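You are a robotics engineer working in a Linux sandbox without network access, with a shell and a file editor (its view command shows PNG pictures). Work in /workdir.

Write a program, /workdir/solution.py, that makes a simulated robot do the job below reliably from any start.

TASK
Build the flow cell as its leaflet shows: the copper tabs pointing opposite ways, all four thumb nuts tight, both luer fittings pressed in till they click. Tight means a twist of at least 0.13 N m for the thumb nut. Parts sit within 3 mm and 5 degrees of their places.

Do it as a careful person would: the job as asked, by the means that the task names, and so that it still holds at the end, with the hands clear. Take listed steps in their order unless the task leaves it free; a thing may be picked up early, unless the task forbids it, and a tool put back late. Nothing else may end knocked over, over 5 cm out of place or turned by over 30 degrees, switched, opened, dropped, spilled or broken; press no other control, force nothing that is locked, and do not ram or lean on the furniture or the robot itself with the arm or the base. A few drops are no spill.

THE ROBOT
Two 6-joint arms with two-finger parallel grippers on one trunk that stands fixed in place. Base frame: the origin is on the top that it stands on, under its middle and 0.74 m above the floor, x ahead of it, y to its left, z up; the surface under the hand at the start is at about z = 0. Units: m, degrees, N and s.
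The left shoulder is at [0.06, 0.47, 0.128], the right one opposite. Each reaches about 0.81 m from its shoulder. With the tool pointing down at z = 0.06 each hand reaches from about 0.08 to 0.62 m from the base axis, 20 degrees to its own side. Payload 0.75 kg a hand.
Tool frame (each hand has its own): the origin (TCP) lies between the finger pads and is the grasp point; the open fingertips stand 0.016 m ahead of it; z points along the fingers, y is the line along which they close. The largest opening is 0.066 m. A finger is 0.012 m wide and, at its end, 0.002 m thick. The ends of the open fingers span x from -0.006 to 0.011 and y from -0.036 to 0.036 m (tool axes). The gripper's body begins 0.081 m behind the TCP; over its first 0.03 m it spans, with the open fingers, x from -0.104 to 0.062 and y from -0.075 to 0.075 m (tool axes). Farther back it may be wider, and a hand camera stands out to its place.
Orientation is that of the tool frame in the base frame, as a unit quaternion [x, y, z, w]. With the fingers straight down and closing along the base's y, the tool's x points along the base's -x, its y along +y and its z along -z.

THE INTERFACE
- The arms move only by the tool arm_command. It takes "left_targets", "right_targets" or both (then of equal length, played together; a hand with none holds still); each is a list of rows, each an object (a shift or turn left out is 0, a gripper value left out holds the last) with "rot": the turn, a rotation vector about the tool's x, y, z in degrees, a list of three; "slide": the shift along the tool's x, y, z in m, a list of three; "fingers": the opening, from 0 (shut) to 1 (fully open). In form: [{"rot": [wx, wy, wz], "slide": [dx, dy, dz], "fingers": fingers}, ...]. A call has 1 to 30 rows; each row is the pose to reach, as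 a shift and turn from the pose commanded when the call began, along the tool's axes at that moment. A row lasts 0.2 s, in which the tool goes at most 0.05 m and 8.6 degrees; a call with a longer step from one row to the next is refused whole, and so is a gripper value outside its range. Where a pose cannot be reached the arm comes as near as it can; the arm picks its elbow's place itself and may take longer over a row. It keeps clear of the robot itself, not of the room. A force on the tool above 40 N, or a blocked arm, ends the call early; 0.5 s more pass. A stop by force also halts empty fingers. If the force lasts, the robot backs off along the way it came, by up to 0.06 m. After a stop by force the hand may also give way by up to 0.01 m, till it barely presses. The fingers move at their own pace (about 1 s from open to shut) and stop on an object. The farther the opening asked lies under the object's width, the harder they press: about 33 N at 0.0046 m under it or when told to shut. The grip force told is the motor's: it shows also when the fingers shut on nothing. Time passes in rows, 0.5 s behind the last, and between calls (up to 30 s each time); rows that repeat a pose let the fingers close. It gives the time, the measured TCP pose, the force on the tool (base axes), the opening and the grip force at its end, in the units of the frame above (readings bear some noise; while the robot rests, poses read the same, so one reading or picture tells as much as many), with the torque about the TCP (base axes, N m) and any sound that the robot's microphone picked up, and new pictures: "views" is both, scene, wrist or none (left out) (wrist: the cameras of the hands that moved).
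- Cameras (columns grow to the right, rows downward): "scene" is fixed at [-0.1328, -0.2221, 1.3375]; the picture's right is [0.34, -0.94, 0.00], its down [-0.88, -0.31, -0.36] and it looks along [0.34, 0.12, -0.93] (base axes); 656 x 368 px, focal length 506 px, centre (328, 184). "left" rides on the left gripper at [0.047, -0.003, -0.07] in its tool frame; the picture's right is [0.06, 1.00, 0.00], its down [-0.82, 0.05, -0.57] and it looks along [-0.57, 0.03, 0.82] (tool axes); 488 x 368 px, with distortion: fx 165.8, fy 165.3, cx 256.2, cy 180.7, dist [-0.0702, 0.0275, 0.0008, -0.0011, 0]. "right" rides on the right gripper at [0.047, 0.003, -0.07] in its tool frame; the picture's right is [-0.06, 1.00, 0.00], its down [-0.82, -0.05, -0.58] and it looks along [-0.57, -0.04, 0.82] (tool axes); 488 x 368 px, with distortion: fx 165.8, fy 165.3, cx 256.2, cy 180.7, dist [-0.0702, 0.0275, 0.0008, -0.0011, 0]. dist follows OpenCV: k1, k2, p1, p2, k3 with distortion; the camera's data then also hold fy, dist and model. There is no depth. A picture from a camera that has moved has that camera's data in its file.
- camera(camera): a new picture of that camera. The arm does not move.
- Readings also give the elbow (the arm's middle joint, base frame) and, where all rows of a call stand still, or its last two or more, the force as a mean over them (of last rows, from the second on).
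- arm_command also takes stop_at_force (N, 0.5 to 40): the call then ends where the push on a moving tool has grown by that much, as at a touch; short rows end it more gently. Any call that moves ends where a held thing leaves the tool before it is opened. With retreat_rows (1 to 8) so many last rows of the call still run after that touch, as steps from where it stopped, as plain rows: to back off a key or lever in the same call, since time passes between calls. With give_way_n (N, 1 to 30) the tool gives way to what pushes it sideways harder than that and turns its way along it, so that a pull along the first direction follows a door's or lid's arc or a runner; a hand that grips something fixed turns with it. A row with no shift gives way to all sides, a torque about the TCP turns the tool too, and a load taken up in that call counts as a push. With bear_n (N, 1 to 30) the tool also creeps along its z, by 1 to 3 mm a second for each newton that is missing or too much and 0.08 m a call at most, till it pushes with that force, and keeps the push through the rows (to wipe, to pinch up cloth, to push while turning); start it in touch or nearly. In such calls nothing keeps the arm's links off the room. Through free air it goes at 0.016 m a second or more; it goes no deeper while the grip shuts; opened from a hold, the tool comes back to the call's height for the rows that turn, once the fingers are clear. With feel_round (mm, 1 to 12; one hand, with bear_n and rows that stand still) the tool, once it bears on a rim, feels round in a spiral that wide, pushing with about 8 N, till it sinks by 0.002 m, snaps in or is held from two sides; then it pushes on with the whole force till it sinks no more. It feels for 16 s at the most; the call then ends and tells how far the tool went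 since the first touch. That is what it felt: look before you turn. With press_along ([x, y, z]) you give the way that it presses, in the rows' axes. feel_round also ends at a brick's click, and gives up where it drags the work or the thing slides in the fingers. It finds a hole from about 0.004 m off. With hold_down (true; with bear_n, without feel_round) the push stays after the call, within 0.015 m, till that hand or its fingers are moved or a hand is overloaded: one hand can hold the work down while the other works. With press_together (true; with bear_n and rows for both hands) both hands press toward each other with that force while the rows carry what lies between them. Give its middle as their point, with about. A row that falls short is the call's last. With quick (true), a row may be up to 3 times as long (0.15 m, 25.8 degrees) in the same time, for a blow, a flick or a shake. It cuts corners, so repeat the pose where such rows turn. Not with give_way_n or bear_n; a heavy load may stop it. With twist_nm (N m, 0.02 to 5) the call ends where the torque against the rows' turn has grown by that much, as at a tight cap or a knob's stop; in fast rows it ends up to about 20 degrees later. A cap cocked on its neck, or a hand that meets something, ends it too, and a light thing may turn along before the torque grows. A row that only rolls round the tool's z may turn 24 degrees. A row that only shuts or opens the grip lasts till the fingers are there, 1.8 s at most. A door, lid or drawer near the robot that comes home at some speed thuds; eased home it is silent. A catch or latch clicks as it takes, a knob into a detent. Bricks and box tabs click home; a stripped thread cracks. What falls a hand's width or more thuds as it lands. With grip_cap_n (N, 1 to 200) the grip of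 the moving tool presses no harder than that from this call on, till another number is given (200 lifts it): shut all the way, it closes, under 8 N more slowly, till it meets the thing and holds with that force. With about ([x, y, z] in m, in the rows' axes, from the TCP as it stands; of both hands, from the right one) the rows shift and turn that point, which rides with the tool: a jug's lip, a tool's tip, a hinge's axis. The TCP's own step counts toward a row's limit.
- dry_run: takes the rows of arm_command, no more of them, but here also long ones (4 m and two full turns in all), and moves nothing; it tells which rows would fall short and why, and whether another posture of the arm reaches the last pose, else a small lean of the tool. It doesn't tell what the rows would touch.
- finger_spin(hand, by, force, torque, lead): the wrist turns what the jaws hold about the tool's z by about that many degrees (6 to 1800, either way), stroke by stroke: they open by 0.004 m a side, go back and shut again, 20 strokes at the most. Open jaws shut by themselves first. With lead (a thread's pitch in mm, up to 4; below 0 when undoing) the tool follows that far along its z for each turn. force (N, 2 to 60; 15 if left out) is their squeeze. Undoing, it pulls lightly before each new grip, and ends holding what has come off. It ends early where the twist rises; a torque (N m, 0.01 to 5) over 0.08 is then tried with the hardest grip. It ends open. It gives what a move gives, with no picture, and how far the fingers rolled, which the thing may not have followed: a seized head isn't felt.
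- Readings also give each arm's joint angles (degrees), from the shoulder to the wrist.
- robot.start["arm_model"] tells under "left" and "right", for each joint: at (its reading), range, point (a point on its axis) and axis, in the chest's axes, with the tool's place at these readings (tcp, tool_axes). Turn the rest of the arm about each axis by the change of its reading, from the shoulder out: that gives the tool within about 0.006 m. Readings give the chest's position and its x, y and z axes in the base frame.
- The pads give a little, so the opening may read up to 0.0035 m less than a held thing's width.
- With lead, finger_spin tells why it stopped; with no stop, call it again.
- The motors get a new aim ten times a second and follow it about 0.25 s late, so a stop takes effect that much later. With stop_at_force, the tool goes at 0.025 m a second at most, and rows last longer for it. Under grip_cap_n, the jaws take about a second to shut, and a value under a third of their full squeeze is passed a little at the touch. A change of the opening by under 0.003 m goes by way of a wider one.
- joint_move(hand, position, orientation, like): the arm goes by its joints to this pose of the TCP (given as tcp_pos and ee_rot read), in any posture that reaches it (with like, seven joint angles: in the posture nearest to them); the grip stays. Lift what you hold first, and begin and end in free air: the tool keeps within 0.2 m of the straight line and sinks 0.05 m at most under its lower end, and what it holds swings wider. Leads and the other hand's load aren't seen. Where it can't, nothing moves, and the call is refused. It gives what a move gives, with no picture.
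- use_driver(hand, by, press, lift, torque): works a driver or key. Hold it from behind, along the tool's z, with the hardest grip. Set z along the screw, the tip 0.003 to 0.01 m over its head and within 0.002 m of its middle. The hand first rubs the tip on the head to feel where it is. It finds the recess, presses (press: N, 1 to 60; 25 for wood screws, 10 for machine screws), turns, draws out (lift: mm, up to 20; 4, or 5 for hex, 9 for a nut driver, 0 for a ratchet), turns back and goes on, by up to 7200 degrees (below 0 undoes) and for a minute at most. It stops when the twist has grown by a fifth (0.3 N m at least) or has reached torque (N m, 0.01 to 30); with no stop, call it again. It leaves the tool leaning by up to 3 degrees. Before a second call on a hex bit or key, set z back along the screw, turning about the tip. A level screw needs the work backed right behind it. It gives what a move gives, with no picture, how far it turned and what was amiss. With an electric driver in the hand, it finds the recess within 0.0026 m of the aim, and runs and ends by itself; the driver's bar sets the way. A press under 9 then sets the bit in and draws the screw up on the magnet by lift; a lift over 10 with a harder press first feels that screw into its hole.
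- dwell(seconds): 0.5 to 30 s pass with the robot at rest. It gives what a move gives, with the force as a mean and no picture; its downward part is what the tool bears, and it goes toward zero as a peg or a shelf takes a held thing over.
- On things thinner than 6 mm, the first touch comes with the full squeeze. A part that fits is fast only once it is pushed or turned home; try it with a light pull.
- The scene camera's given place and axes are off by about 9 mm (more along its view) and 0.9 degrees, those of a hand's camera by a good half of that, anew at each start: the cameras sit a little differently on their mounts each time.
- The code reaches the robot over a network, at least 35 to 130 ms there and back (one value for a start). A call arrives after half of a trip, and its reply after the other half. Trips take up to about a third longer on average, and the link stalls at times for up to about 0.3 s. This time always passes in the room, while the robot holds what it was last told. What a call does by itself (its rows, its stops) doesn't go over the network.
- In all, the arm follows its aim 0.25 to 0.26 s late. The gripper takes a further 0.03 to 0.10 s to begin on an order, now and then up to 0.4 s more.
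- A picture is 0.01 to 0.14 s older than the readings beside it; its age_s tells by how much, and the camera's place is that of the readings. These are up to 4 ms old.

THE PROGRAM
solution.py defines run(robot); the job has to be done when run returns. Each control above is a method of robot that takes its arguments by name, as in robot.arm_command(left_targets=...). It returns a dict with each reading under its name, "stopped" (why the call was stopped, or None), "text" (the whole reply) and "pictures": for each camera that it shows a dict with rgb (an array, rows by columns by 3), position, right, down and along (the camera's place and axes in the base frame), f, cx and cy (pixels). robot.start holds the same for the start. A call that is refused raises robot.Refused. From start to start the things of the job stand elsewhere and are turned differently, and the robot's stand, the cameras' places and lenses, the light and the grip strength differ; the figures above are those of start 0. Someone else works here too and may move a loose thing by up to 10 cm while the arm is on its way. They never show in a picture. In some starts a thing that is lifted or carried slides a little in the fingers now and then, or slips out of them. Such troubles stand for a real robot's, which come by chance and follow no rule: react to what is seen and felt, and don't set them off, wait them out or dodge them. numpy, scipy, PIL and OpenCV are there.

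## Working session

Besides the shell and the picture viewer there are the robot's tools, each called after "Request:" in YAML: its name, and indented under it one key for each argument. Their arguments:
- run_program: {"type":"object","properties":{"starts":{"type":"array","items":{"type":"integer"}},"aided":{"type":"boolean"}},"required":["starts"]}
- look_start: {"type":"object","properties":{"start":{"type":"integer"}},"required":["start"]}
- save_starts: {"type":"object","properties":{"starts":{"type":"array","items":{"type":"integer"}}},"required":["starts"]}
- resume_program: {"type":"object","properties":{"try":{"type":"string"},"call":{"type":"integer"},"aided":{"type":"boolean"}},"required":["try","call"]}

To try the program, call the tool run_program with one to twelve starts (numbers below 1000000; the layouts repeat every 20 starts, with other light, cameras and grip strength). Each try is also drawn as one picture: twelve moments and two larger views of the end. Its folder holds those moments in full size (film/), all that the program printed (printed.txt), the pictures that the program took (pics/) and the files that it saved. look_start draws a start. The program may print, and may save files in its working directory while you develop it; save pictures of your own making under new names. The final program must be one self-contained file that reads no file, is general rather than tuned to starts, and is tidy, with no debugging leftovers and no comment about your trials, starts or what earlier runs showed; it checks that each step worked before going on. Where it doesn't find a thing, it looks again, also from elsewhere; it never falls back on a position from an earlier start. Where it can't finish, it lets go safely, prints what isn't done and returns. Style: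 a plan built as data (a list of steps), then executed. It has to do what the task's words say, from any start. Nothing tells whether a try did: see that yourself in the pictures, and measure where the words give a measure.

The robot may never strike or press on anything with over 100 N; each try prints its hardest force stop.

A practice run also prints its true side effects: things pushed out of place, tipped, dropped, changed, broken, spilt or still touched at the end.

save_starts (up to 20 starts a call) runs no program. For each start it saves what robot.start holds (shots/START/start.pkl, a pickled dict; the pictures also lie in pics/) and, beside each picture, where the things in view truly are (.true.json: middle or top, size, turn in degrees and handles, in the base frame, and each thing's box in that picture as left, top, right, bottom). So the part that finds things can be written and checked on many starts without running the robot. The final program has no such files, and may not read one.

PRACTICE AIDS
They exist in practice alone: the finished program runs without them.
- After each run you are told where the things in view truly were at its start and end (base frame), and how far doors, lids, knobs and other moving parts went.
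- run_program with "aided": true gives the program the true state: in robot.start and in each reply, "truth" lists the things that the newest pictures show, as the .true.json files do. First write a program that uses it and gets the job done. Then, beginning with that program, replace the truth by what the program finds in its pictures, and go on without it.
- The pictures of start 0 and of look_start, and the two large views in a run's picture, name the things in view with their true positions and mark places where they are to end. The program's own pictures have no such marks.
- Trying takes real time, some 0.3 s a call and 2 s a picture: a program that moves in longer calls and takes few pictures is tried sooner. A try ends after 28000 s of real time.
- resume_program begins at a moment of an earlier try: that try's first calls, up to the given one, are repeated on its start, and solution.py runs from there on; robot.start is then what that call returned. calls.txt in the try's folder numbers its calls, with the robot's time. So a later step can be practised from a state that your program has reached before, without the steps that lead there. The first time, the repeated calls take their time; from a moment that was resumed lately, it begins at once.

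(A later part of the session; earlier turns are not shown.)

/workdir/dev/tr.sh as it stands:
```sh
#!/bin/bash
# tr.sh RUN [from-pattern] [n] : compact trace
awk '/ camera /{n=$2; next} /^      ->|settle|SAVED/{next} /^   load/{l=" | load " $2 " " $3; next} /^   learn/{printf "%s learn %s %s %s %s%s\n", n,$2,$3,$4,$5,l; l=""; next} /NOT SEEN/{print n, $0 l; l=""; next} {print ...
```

Request:
run_program:
  starts: [1001]
  aided: true

```text
start 1001: the program ran to its end; ended at 153 s after 90 calls; force stops 0; side effects: none; picture: runs/041_start1001/film.png
truly, at the start (base frame, m): cell base middle [0.239, -0.125, 0.041], turned -89.0 degrees; copper collector middle [0.234, 0.219, 0.016], turned 70.0 degrees; graphite electrode middle [0.26, -0.275, 0.018], turned -90.0 degrees; gasket middle [0.273, 0.062, 0.016], turned -110.0 degrees; flow frame middle [0.188, 0.092, 0.019], turned -110.0 degrees; membrane plate middle [0.26, -0.4, 0.016], turned -90.0 degrees; flow frame middle [0.35, -0.275, 0.019], turned -90.0 degrees; gasket middle [0.4, 0.149, 0.016], turned -110.0 degrees; graphite electrode middle [0.357, 0.031, 0.018], turned -110.0 degrees; copper collector middle [0.35, -0.41, 0.016], turned -90.0 degrees; end plate middle [0.315, 0.179, 0.02], turned -110.0 degrees; carbon felt block middle [0.44, -0.275, 0.019], turned -90.0 degrees; thumb nut middle [0.395, -0.177, 0.008], turned 164.0 degrees; thumb nut middle [0.465, -0.164, 0.008], turned 155.0 degrees; thumb nut middle [0.319, -0.175, 0.008], turned 44.0 degrees; thumb nut middle [0.365, -0.112, 0.008], turned 125.0 degrees
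truly, at the end (base frame, m): cell base middle [0.239, -0.125, 0.041], turned -89.0 degrees; copper collector middle [0.234, 0.219, 0.016], turned 70.0 degrees; graphite electrode middle [0.26, -0.275, 0.018], turned -90.0 degrees; gasket middle [0.273, 0.062, 0.016], turned -110.0 degrees; flow frame middle [0.188, 0.092, 0.019], turned -110.0 degrees; membrane plate middle [0.26, -0.4, 0.016], turned -90.0 degrees; flow frame middle [0.35, -0.275, 0.019], turned -90.0 degrees; gasket middle [0.4, 0.149, 0.016], turned -110.0 degrees; graphite electrode middle [0.357, 0.031, 0.018], turned -110.0 degrees; copper collector middle [0.35, -0.41, 0.016], turned -90.0 degrees; end plate middle [0.315, 0.179, 0.02], turned -110.0 degrees; carbon felt block middle [0.44, -0.275, 0.019], turned -90.0 degrees; thumb nut middle [0.395, -0.177, 0.008], turned 164.0 degrees; thumb nut middle [0.465, -0.164, 0.008], turned 155.0 degrees; thumb nut middle [0.321, -0.174, 0.008], turned 45.0 degrees; thumb nut middle [0.365, -0.112, 0.008], turned 125.0 degrees
grab nut: the leaning nut doesn't lie as it seemed to
The flow cell is built.
```

```bash
cd /workdir; bash dev/tr.sh 041_start1001 | grep "STEP\|CHOICE\|spot\|stance\|TROUBLE\|NOT SEEN\|learn\|ring\|width" | cut -c1-120 | head -48
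```

```text
STEP calibrate right attempt 0 call 0
STEP calibrate left attempt 0 call 5
STEP locate cell attempt 0 call 10
14 learn cell 0.98 0.93 innov
STEP grab nut attempt 0 call 14
CHOICE nut right 0.38 tilt 10 [ 319.9 -174.3 0. -0. 0. ] call 16
 spot nut [ 319.9 -174.3 0. -0. 0. ] [(0.15, [331.0, -184.0, -0.0])]
19 learn nut 0.86 1.0 innov
 stance 21 lying nut [ 327.2 -185.8 -1.7 63. 0. ] 0.58 0.04
 stance 23 leaning nut [ 322.4 -174.9 -0.2 99.6 0. ] 0.62 0.32
CHOICE nut right 9.98 tilt 38 [ 322.4 -174.9 0. 99.6 0. ] call 23
25 NOT SEEN leaning nut 0.38 1.0
25 NOT SEEN leaning nut 0.38 1.0
TROUBLE grab nut the leaning nut doesn't lie as it seemed to
STEP grab nut attempt 1 call 26
CHOICE nut right 9.98 tilt 38 [ 322.4 -174.9 0. 99.6 0. ] call 26
 spot leaning nut [ 322.4 -174.9 0. 99.6 0. ] [(0.13, [326.0, -189.0, -0.0])]
28 NOT SEEN nut 0.49 1.0
 stance 30 leaning nut [ 323.7 -179.4 8.7 74.1 0. ] 0.43 0.02
 stance 32 nut [ 321.7 -178.4 -0.2 -0.1 0.1] 0.6 0.2
 ring 32 0.012 0.143
CHOICE nut right 0.38 tilt 10 [ 321.7 -178.4 0. -0. 0. ] call 32
36 learn nut 0.93 1.0 innov
 width 0.0192 33.1
STEP grab nut attempt 0 call 46
CHOICE nut right 0.38 tilt 10 [ 323.3 -178.2 -0.8 -0. 0. ] call 46
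 spot nut [ 323.3 -178.2 -0.8 -0. 0. ] [(0.14, [333.0, -185.0, -0.0])]
48 NOT SEEN nut 0.84 1.0
 stance 50 lying nut [ 329.5 -186.2 3. 61.4 0. ] 0.58 0.02
 stance 52 lying nut [ 325.9 -182.6 3.1 -40.5 0. ] 0.49 0.07
 stance 54 lying nut [ 331.2 -180.3 1. -36.2 0. ] 0.5 0.1
 spot lying nut [ 331.2 -180.3 0. -36.2 0. ] [(0.27, [331.0, -198.0, -0.0])]
56 NOT SEEN nut 0.66 1.0
 stance 58 lying nut [ 330.6 -190. 8.3 -167.5 0. ] 0.59 0.05
 stance 60 lying nut [ 324.1 -187.6 6.7 157.8 0. ] 0.52 0.07
 stance 62 lying nut [ 329.4 -189.5 6.8 48.8 0. ] 0.51 0.05
CHOICE nut right 0.43 tilt 10 [ 321.6 -174.3 0. -0. 0. ] call 65
 spot nut [ 321.6 -174.3 0. -0. 0. ] [(0.16, [334.0, -180.0, -0.0])]
68 learn nut 1.0 1.0 innov
 stance 70 leaning nut [ 333.4 -178.6 -3.1 179.5 0. ] 0.58 0.02
 stance 72 leaning nut [ 329.7 -182.8 -4.5 121.5 0. ] 0.54 0.02
 stance 74 nut [ 326.9 -177.4 0.3 -0. 0. ] 0.63 0.24
 ring 74 0.008 0.143
CHOICE nut right 0.43 tilt 10 [ 326.9 -177.4 0. -0. 0. ] call 74
77 learn nut 0.97 1.0 innov
 width 0.0194 33.6
STEP withdraw right attempt 0 call 87
STEP withdraw left attempt 0 call 89
```

```bash
cd /workdir; ls; wc -l src/*.py
```

```text
dev
pics
runs
shots
solution.py
src
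start0
tmp
   111 src/a_head.py
   345 src/b_shapes.py
   338 src/c_view.py
   462 src/d_arm.py
   795 src/f_skills.py
    52 src/g_plan.py
  2103 total
033 (300s, aided): 11/12; 303 failed: "arm would meet the robot's body" at r=0.18 from own shoulder (membrane). reply names only FIRST short row.
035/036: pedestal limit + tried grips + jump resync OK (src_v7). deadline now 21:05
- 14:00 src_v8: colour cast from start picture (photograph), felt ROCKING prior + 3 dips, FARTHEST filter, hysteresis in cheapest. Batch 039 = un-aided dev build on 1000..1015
```

```bash
cd /workdir; diff -r tmp/src_v8 src; grep -n "def " src/f_skills.py
```

```text
diff -r tmp/src_v8/c_view.py src/c_view.py
4c4,5
< FAINT, PLAIN = 0.25, 0.5
---
> FAINT, PLAIN = 0.12, 0.5
> BLOOM = 0.35
65c66,69
<         """Looks across each edge sample for the picture's edge: its place, normal and clarity."""
---
>         """Looks across each edge sample for the picture's edge: its place, normal, clarity and bloom.
> 
>         Bloom is how far an overexposed side is taken to spread beyond the true edge.
>         """
82c86,89
<         return pixels + (steps[best + 1] + shift)[:, None] * normal, normal, clarity
---
>         found = pixels + (steps[best + 1] + shift)[:, None] * normal
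>         sides = self.lookup(self.image, found[:, None] + np.array([[-2], [2]]) * normal[:, None]).min(2)
>         bloom = BLOOM * np.diff(ramp(sides, 235, 250))
>         return found + bloom * normal, normal, clarity, np.abs(bloom[:, 0])
95c102
<             found, normal, clarity = self.trace(pose, edges, reach)
---
>             found, normal, clarity, bloom = self.trace(pose, edges, reach)
106c113
<         support = np.average(clarity * (np.abs(miss) < 0.9), weights=edges[:, 6])
---
>         support = np.average(clarity * (np.abs(miss) < 0.9 + bloom), weights=edges[:, 6])
diff -r tmp/src_v8/f_skills.py src/f_skills.py
151c151
<                 if seen or (other.kind not in FLAT and other.score > PLAIN - 0.15):
---
>                 if seen or other.kind not in FLAT:
256,259c256,259
<     def tries(self, arm, part, grip):
<         """How often a grip has come to nothing since a part was last fitted."""
<         return sum(old.arm is arm and apart(old.part.pose, part.pose) < 0.03 and np.allclose(old.grip, grip)
<                    for old in self.tried)
---
>     def tries(self, arm, tool):
>         """How often a hand has failed from this side since a part was last fitted; twice at this tilt."""
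>         return sum(1 + (abs(tilt_of(old) - tilt_of(tool)) < 3) for other, old in self.tried
>                    if other is arm and apart(old, tool) < 0.04 and abs(wrap(heading(old) - heading(tool))) < 45)
307c307
<             taking = {turn: self.cost(arm, part.pose @ grip) + 0.4 * self.tries(arm, part, grip)
---
>             taking = {turn: self.cost(arm, part.pose @ grip) + 0.3 * self.tries(arm, part.pose @ grip)
368d367
<             self.tried.append(choice)
369a369
>             self.tried.append((arm, part.pose @ choice.grip))
401a402
>                 self.tried.append((arm, tool))
21:def bite(kind):
26:def grip_on(kind, turn, tilt):
36:def lowest(tool, opening=0.0):
42:def opening_for(kind):
46:def rest_alike(a, b):
52:def awkwardness(arm, pose):
69:def cheapest(choices, begun=None):
77:    def __init__(self, robot):
86:    def outlook(self, arm, radius, inward):
91:    def park(self, arm):
96:    def take_turn(self, arm):
103:    def surveys(self):
105:        def overview():
118:    def search(self, kind):
139:    def spot(self, arm, part):
157:    def examine(self, arm, part):
181:    def vantages(self, arm, view, tool):
200:    def sight_cell(self, arm, view):
213:    def find_cell(self, arm, tool):
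225:    def come_over(self, arm, tool):
232:    def watch(self, arm, target):
239:    def top_plate(self, arm):
247:    def crowding(self, tool):
253:    def cost(self, arm, tool):
256:    def tries(self, arm, tool):
261:    def venture(self, arm, tool):
268:    def rightings(self, arm, part):
291:    def choose(self, arm, part, place, ways, yaws):
316:    def next_port(self):
325:    def fit(self, kind, place, lower, ways=(0, 180), yaws=()):
346:    def retake(self, arm, height, least):
359:    def undo(self, why):
364:    def take_up(self, kind, place, ways, yaws):
379:    def approach(self, kind, place, ways, yaws):
405:    def pick(self, arm, part, grip):
409:    def right_luer(self, arm, part, grip):
417:    def turn_round(self, arm, part):
428:    def hover(self, arm, part, grip):
449:    def lift(self, arm, part, grip):
460:    def clasp(self, arm, part, grip):
467:    def pinch(self, arm, part, grip):
481:    def close_on(self, arm, kind):
487:    def measure(self, arm, target, place):
498:    def align(self, arm, target, place, tolerance=0.9 * MM):
509:    def dip(self, arm, target, mouth, aside, depth):
517:    def insert(self, arm, target, mouth, depth, enough, tries=8):
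535:    def lower_plate(self, arm, seat):
544:    def lower_felt(self, arm, seat):
555:    def lower_nut(self, arm, seat):
560:    def lower_luer(self, arm, seat):
579:    def put_back(self):
592:    def inspect_plate(self, arm):
606:    def touch(self, arm, goal, opening):
617:    def pat(self, arm, opening):
624:    def straddle(self, rod):
631:        def tool():
651:    def leave_nut(self, arm):
657:    def calibrate(self, side):
670:    def locate(self, kind):
683:    def stack(self, kind):
689:    def bed_down(self, kind):
704:    def inlay(self, kind):
708:    def tuck_in(self, kind):
721:    def put_on(self, rod):
725:    def run_down(self, rod):
753:    def wring_nut(self, rod):
772:    def tighten(self, rod):
786:    def press_in(self, kind):
791:    def withdraw(self, side):
```

```bash
cd /workdir; sed -n 1,420p src/f_skills.py
```

```text
# ---------------------------------------------------------------- skills

SIDES = ("right", "left")
PAD = 3.5 * MM
BITE = {"felt": 3 * MM, "end plate": 10 * MM, "nut": 10 * MM, "luer": 18 * MM, "lying luer": 9.2 * MM,
        "leaning nut": 13 * MM, "lying nut": 13 * MM, "upturned nut": 12.5 * MM}
LOWEST_TILT, TIP = 38, 74
ASKEW = spread_of((1.5, 1.5, 3), (4, 4, 1.5))
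TUMBLED = spread_of((4, 4, 5), (7, 7, 5))
STACKED = spread_of((1, 1, 0.5), (0.3, 0.3, 1))
TRUNK = [solid((0.05, 0.05), 0, 0.06), solid((0.035, 0.035), 0, 0.3)]
WORK_AREA = (0.31, -0.1), (0.33, 0.62)
FARTHEST = 0.665
LOOKOUTS = ((0.27, 40), (0.25, 80), (0.42, 55), (0.42, 15), (0.25, -5))
SNUG, TIGHT, TIGHT_ENOUGH = 0.1, 0.2, 0.155
STROKE = 270
TOUCH = 5


def bite(kind):
    """How far below a part's top the fingertips reach."""
    return BITE.get(kind, 9 * MM)


def grip_on(kind, turn, tilt):
    """A tool pose in a part's frame that holds the part between the fingertips."""
    tips = HEIGHT[kind] - bite(kind)
    off_axis = 0 if kind == "nut" else PAD
    back = 3.5 * MM * (kind == "lying luer")
    grip = level((0, 0, 0), turn) @ pointing_down((-back, 0, tips + 3 * MM), 0, tilt)
    grip = grip @ frame((-off_axis, 0, 3 * MM - FINGERTIP))
    return raised(grip, tips - lowest(grip)) if kind == "felt" else grip


def lowest(tool, opening=0.0):
    """The height of the fingertips' lowest corner."""
    corners = [(PAD + x, y, FINGERTIP) for x in (-4 * MM, 4 * MM) for y in (-opening / 2, opening / 2)]
    return apply(tool, corners)[:, 2].min()


def opening_for(kind):
    return min(width_of(kind) + 12 * MM, FULL_OPENING)


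def rest_alike(a, b):
    if a.kind in ROUND:
        return b.kind in ROUND
    return a.kind == b.kind and abs(wrap(heading(a.pose) - heading(b.pose), symmetry_of(a.kind))) < 30


def awkwardness(arm, pose):
    """How unfit a tool pose is for an arm, together with the pose above it."""
    turned = abs(wrap(heading(pose) - arm.chain.bearing(pose)))
    above = at_height(pose, max(pose[2, 3] + 0.03, 0.115))
    return max(arm.chain.strain(pose), arm.chain.strain(above)) ** 2 + turned / 600


@dataclass
class Choice:
    """Which arm takes which part, by which grip, to which seat: on the cell, or on the table if toppled."""
    cost: float
    arm: Arm
    part: Part
    grip: np.ndarray
    seat: np.ndarray


def cheapest(choices, begun=None):
    """The best choice; an arm and part that work has begun with are not given up for a trifle."""
    return min(choices, key=lambda choice: choice.cost - 0.2 * ((choice.arm, choice.part) == begun))


class Builder:
    """Knows where the parts lie and carries out the steps."""

    def __init__(self, robot):
        self.robot = robot
        self.arms = [Arm(robot, side) for side in SIDES]
        self.cell = self.choice = self.home = None
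        self.loose, self.missed, self.taken, self.tried = [], [], [], []
        self.dips = self.doubts = 0

    # ---- getting about

    def outlook(self, arm, radius, inward):
        """A pose high over the table, so far from the shoulder and so many degrees inward."""
        yaw = -inward * np.sign(arm.chain.shoulder[1])
        return level((*arm.chain.shoulder[:2], 0.25), yaw) @ pointing_down((radius, 0, 0))

    def park(self, arm):
        """Takes an arm out of the way, unless it is there already; tells whether it got there."""
        goal = self.outlook(arm, 0.25, 10)
        return (apart(arm.pose, goal) < 0.03 and arm.pose[2, 3] > 0.2) or arm.travel(goal)

    def take_turn(self, arm):
        for other in self.arms:
            if other is not arm:
                self.park(other)

    # ---- searching

    def surveys(self):
        """Pictures of the table from one place after another, each with the area that it shows."""
        def overview():
            return photograph(self.robot, "scene"), *WORK_AREA

        self.take_turn(None)
        yield overview()
        for arm in self.arms:
            self.take_turn(arm)
            for radius, inward in LOOKOUTS:
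                arm.travel(self.outlook(arm, radius, inward), FULL_OPENING)
                if radius < 0.3:
                    yield overview()
                yield arm.look(), self.outlook(arm, radius + 0.08, inward)[:2, 3], 0.22

    def search(self, kind):
        """The loose parts of a kind within reach. If none is known, it looks till one shows plainly."""
        doubtful, surveys = [], self.surveys()
        while not any(name_of(part.kind) == kind for part in self.loose):
            view, middle, span = next(surveys, (None,) * 3)
            if view is None and not doubtful:
                self.missed = []
                raise Trouble(f"no {kind} is to be seen")
            if view is None:
                self.loose.append(max(doubtful, key=lambda part: part.score))
                break
            view.cover(self.cell.pose, self.cell.boxes(), 0.01)
            for part in view.recognise(kind, middle, span, 3 * MM):
                part.score -= 0.15 * sum(name_of(other.kind) == kind and apart(part.pose, other.pose) < 0.04
                                         for other in self.missed)
                if part.score > PLAIN - 0.1: log("   candidate", kind, round(part.score, 2), xyz(part.pose))  #dev
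                way = min(apart(part.pose, frame(arm.chain.shoulder)) for arm in self.arms)
                if part.score > PLAIN - 0.1 and way < FARTHEST:
                    (self.loose if part.score > PLAIN else doubtful).append(part)
        return [part for part in self.loose if name_of(part.kind) == kind]

    def spot(self, arm, part):
        """Looks for a loose part where it is thought to be, where glare is forgiven, and round about."""
        view = arm.look()
        view.cover(self.cell.pose, self.cell.boxes())
        found = [other for other in view.recognise(name_of(part.kind), part.pose[:2, 3], 0.15, 2.5 * MM)
                 if other.score > PLAIN or (part.kind != "felt" and apart(other.pose, part.pose) < 0.04)]
        found.sort(key=lambda other: 2 * apart(other.pose, part.pose) - other.score)
        log("   spot", part.kind, xyz(part.pose), [(round(float(p.score), 2), xyz(p.pose)[[0, 1, 3]].round().tolist()) for p in found])  #dev
        for other in found:
            for spread in (LOOSELY, TUMBLED) if other.kind in FLAT else (ON_TABLE_OR_MAT,):
                arm.expect(spread)
                seen = arm.behold(view, other, other.pose, 0.8 if other.kind in FLAT else 0.85)
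                if seen or other.kind not in FLAT:
                    part.kind, part.pose = other.kind, other.pose
                    arm.chain.reckon_with(part)
                    return part.kind in FLAT or self.examine(arm, part)
        return False

    def examine(self, arm, part):
        """Finds out from near by how a nut or luer rests, from more sides while there is doubt.

        Tells whether there is one at all.
        """
        here, scores = arm.pose, 0
        side = np.sign(wrap(arm.chain.bearing(here) - heading(here)))
        for looks, turn in enumerate((0, 45, -30), 1):
            place = (*part.pose[:2, 3], HEIGHT[part.kind] + 0.044)
            pose = pointing_down(place, heading(here) + side * turn, tilt_of(here))
            arm.glide(arm.chain.tucked(pose, here), opening=opening_for(part.kind))
            view = arm.look()
            stances = view.stances(part)
            scores = scores + np.array([other.score + 0.05 * (other.kind in ROUND) for other in stances])
            best = stances[scores.argmax()]
            rival = max(score for other, score in zip(stances, scores) if not rest_alike(other, best))
            log("   stance", view.tag[0], best.kind, xyz(best.pose), round(scores.max() / looks, 2), round(scores.max() - rival, 2))  #dev
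            if scores.max() - rival > 0.15:
                break
        part.kind = view.way_up(inverse(view.pose) @ best.pose) if best.kind in STANDING_NUTS else best.kind
        part.pose = level((*best.pose[:2, 3], 0), heading(best.pose) * (best.kind not in ROUND))
        arm.expect(ON_TABLE_OR_MAT)
        return scores.max() / looks > 0.6

    def vantages(self, arm, view, tool):
        """Poses near the given one, first those from which the cell shows best past fingers and load."""
        cell, options = self.cell, []
        rim = apply(cell.pose, np.vstack([rectangle(SLAB + 12 * MM, SLAB_TOP),
                                          rectangle(PLATE + 8 * MM, cell.top())])[:, :3])
        for turn in (0, 40, -40, 80, -80):
            for x in (-0.12, -0.06, -0.03, 0, 0.03, 0.06, 0.1):
                for y in (0, 0.06, -0.06, 0.1, -0.1, 0.14, -0.14):
                    stand = level((*cell.pose[:2, 3], 0.16), heading(tool) + turn)
                    pose = stand @ pointing_down((x, y, 0), 0, tilt_of(tool))
                    shown = view.shows(apply(inverse(pose @ arm.mount), rim)[None]).mean()
                    options.append((1.5 * np.hypot(x, y) + abs(turn) / 600 - shown, pose))
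        taken = []
        for _, pose in sorted(options, key=lambda option: option[0]):
            if all(apart(pose, other) > 0.07 for other in taken):
                if arm.chain.strain(pose) < 0.9 and not self.crowding(pose):
                    taken.append(pose)
                    yield pose

    def sight_cell(self, arm, view):
        """Measures the cell where it is thought to be, or else round about."""
        cell = self.cell
        arm.expect(LOOSELY)
        ground = level((*cell.pose[:2, 3], 0), heading(cell.pose))
        if arm.behold(view, cell, ground, 0.75):
            return True
        for _, pose in view.match(cell, ground, 0.16, 2 * MM, 3):
            turn = wrap(heading(pose) - heading(ground), 180)
            if arm.behold(view, cell, level(pose[:3, 3], heading(ground) + turn), 0.8):
                return True
        return False

    def find_cell(self, arm, tool):
        """Gets a plain sight of the cell with the tool held much as given; tells whether it did."""
        view = arm.look()
        near = apart(arm.pose, self.cell.pose) < 0.1 and arm.pose[2, 3] > CARRY_HEIGHT - 0.01
        if near and not arm.load and self.sight_cell(arm, view):
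            return True
        for pose in islice(self.vantages(arm, view, tool), 4):
            arm.travel(pose)
            if self.sight_cell(arm, arm.look()):
                return True
        return False

    def come_over(self, arm, tool):
        """Measures the cell anew and brings the tool to a pose in its frame, high over it."""
        if not self.find_cell(arm, self.cell.pose @ tool):
            raise Trouble("the base isn't where it was")
        arm.travel(self.cell.pose @ tool)
        self.watch(arm, self.cell)

    def watch(self, arm, target):
        """Measures the cell, or the topmost plate past the rods and what is on them."""
        view = arm.look()
        if target is not self.cell:
            view.cover(self.cell.pose, self.cell.rods() + self.cell.fittings())
        return arm.glimpse(view, target)

    def top_plate(self, arm):
        """Turns the arm's attention from the cell to its topmost plate."""
        plate = self.cell.plates()[-1]
        arm.expect(STACKED)
        return Part(plate.kind, self.cell.pose @ plate.pose)

    # ---- choosing

    def crowding(self, tool):
        """Zero if the hand's body is well clear of the trunk and the cell, one if it touches."""
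        points = apply(tool, hand_points())
        tower, half = solid(PLATE, 0, ROD_TOP + 0.01)
        return ramp(min(gap(points, *box) for box in [*TRUNK, (self.cell.pose @ tower, half)]), 0.02, 0)

    def cost(self, arm, tool):
        return awkwardness(arm, tool) + 2 * self.crowding(tool)

    def tries(self, arm, tool):
        """How often a hand has failed from this side since a part was last fitted; twice at this tilt."""
        return sum(1 + (abs(tilt_of(old) - tilt_of(tool)) < 3) for other, old in self.tried
                   if other is arm and apart(old, tool) < 0.04 and abs(wrap(heading(old) - heading(tool))) < 45)

    def venture(self, arm, tool):
        """Like cost, for a hand that leans low: it had better keep over ground where parts have lain."""
        points = apply(tool, hand_points())
        known = np.array([part.pose[:2, 3] for part in (self.cell, *self.taken, *self.loose)])
        ways = np.linalg.norm(points[points[:, 2] < 0.08, None, :2] - known, axis=2).min(1)
        return self.cost(arm, tool) + 2 * ramp(ways.max(initial=0), 0.08, 0.14)

    def rightings(self, arm, part):
        """Ways to take a toppled nut and set it down nearer to upright, where a nut has stood.

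        The hand can tip it by a little less than a right angle. If the nut lies askew for that,
        it is only moved.
        """
        kind, left = part.kind, max(TOPPLED[part.kind] - TIP, 0)
        clearings = [other for other in self.taken if other.kind == "nut"] or [part]
        places = [level(other.pose[:3, 3], yaw) for other in clearings for yaw in range(0, 360, 30)]
        steep, tip = grip_on(kind, 0, LOWEST_TILT), tipped(kind, left) @ inverse(tipped(kind))
        again = np.array([self.venture(arm, place @ steep) for place in places])
        giving = np.array([self.venture(arm, place @ tip @ steep) for place in places]) + again * (left > 30)
        for turn in range(0, 360, 30 if kind in ROUND else 360):
            turned = level((0, 0, 0), turn)
            yield Choice(self.venture(arm, part.pose @ turned @ steep) + giving.min(), arm, part,
                         turned @ steep, places[giving.argmin()] @ tip @ inverse(turned))
        for turn in range(0, 360, 90 if kind in ROUND else 180):
            for grip in (grip_on(kind, turn, tilt) for tilt in (0, 15, 30)):
                cost, index = min((again[i] + self.venture(arm, places[i] @ grip), i)
                                  for i in again.argsort()[:4])
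                cost += self.venture(arm, part.pose @ grip) + giving.min() + 0.5
                yield Choice(cost, arm, part, grip, places[index])

    def choose(self, arm, part, place, ways, yaws):
        """The best way for an arm to bring a part to a place on the cell.

        The tool may arrive turned by any of the ways, and the part by any of the yaws. A lying
        luer arrives with the hand leaning far over, which only has room between the nuts.
        """
        if part.kind in TOPPLED and name_of(part.kind) == "nut":
            return cheapest(self.rightings(arm, part))
        options, tilts, upright = [], (0, 10, 20, 28, 35), np.eye(4)
        turns = range(0, 360, 30 if part.kind in ROUND else 180)
        if part.kind == "lying luer":
            tilts, upright = (LOWEST_TILT,), inverse(tipped(part.kind))
            ways = [side * (90 + np.sign(place[0]) * off) for side in (1, -1) for off in (16, 21)]
        for tilt in tilts:
            extra = tilt / 50 + (part.kind == "luer" and tilt > 30) - 4 * part.score
            grips = {turn: grip_on(part.kind, turn, tilt) for turn in turns}
            taking = {turn: self.cost(arm, part.pose @ grip) + 0.3 * self.tries(arm, part.pose @ grip)
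                      for turn, grip in grips.items()}
            giving = {way: self.cost(arm, self.cell.pose @ level(place, way) @ upright @ grips[0])
                      for way in ways}
            options += [Choice(taking[turn] + giving[way] + extra, arm, part, grips[turn],
                               level(place, way - turn * (part.kind != "lying luer")))
                        for turn in turns for way in ways if not yaws or (way - turn) % 360 in yaws]
        return cheapest(options)

    def next_port(self):
        """A free port. The one that suits a hand leaning over is kept for last, in case a luer lies."""
        cell, lying = self.cell, Part("lying luer", self.cell.pose)
        taken = [part.pose[:2, 3].tolist() for part in cell.fitted if part.kind == "luer"]
        return max(((*port, cell.top() - LUER_STEM) for port in PORTS.tolist() if port not in taken),
                   key=lambda place: min(self.choose(arm, lying, place, (), ()).cost for arm in self.arms))

    # ---- handling

    def fit(self, kind, place, lower, ways=(0, 180), yaws=()):
        """Brings a part over its place on the cell, lowers it in the given way and lets go of it.

        One that slips out right over its place counts as fitted too, since the next step checks that.
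        """
        if not any(arm.load for arm in self.arms):
            self.take_up(kind, place, ways, yaws)
        arm, seat = self.choice.arm, self.choice.seat
        try:
            self.come_over(arm, at_height(seat, ROD_TOP + 0.025) @ inverse(arm.hold))
            lower(arm, seat)
        except Dropped as trouble:
            if kind == "luer" or apart(arm.pose @ arm.hold, self.cell.pose @ seat) > 0.02:
                raise
            print(f"{trouble} over its place")
        arm.load = None
        arm.fingers(opening_for(kind) - 5 * MM * (kind == "luer"))
        self.cell.fitted.append(Part(kind, seat))
        self.tried = []
        arm.glide(at_height(arm.pose, CARRY_HEIGHT), 0.015)

    def retake(self, arm, height, least):
        """Takes the part fitted last up again, if it shows about so far above its place."""
        view, fitted = arm.look(), self.cell.fitted[-1]
        pose, top = raised(self.cell.pose @ fitted.pose, height), (0, 0, HEIGHT[fitted.kind])
        fit = view.grope(inverse(view.pose) @ pose, fitted.edges, TUMBLED)
        part = Part(fitted.kind, view.pose @ fit.pose)
        log("   retake", part.kind, round(fit.support, 2), round(fit.shown, 2), show(inverse(pose) @ part.pose))  #dev
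        if fit.support > least and part.pose[2, 3] > pose[2, 3] - 8 * MM:
            flat = level(apply(part.pose, top) - top, heading(part.pose))
            arm.expect(TUMBLED)
            self.pick(arm, part, inverse(part.pose) @ flat @ self.choice.grip)
            self.undo(f"the {part.kind} stood above its place")

    def undo(self, why):
        """Counts the part fitted last as not fitted."""
        self.cell.fitted.pop()
        raise Missing(why)

    def take_up(self, kind, place, ways, yaws):
        """Finds a part and picks it up; a toppled nut is set upright first."""
        for _ in range(6):
            self.choice = choice = self.approach(kind, place, ways, yaws)
            arm, part = choice.arm, choice.part
            self.tried.append((arm, part.pose @ choice.grip))
            (self.right_luer if part.kind == "lying luer" else self.pick)(arm, part, choice.grip)
            self.home = arm.load.pose
            self.taken.append(Part(part.kind, part.pose))
            if arm.load.kind == kind:
                return
            self.home = choice.seat
            self.put_back()
        raise Trouble(f"the {kind} won't stand upright")

    def approach(self, kind, place, ways, yaws):
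        """Goes over a part of a kind with the arm that suits it, and returns how to take it."""
        spotted = None
        for _ in range(8):
            choice = cheapest([self.choose(arm, part, place, ways, yaws)
                               for part in self.search(kind) for arm in self.arms], spotted)
            arm, part = choice.arm, choice.part
            log("CHOICE", kind, arm.side, round(choice.cost + 4 * part.score, 2), "tilt", round(180 - lean(choice.grip)), xyz(part.pose), "call", self.robot.n)  #dev
            if spotted == (arm, part):
                return choice
            self.take_turn(arm)
            for back in (0.02, 0.09):
                tool = part.pose @ choice.grip
                tilt = 10 if part.kind in TOPPLED else tilt_of(tool)
                stand = level((*tool[:2, 3], CARRY_HEIGHT + 0.005), heading(tool))
                stand = stand @ pointing_down((-back - 0.1 * np.tan(np.radians(tilt)), 0, 0), 0, tilt)
                arm.travel(arm.chain.tucked(stand, tool), FULL_OPENING)
                if self.spot(arm, part):
                    spotted, part.score = (arm, part), 1.5
                    break
            else:
                self.loose.remove(part)
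                self.missed.append(part)
                self.tried.append((arm, tool))
        raise Trouble(f"no {kind} stays in sight")

    def pick(self, arm, part, grip):
        self.hover(arm, part, grip)
        self.lift(arm, part, grip)

    def right_luer(self, arm, part, grip):
        """Takes a lying luer, and counts the end toward the camera as its top."""
        forward = level((0, 0, 0), heading(grip))
        self.pick(arm, part, grip)
        part.pose = part.pose @ forward
        arm.load = Part("luer", part.pose @ tipped(part.kind))
        arm.hold = arm.hold @ forward @ tipped(part.kind)

    def turn_round(self, arm, part):
        """Lays a luer back that was taken by the wrong end, and turns it round on the table."""
        self.put_back()
        self.loose.pop()
```

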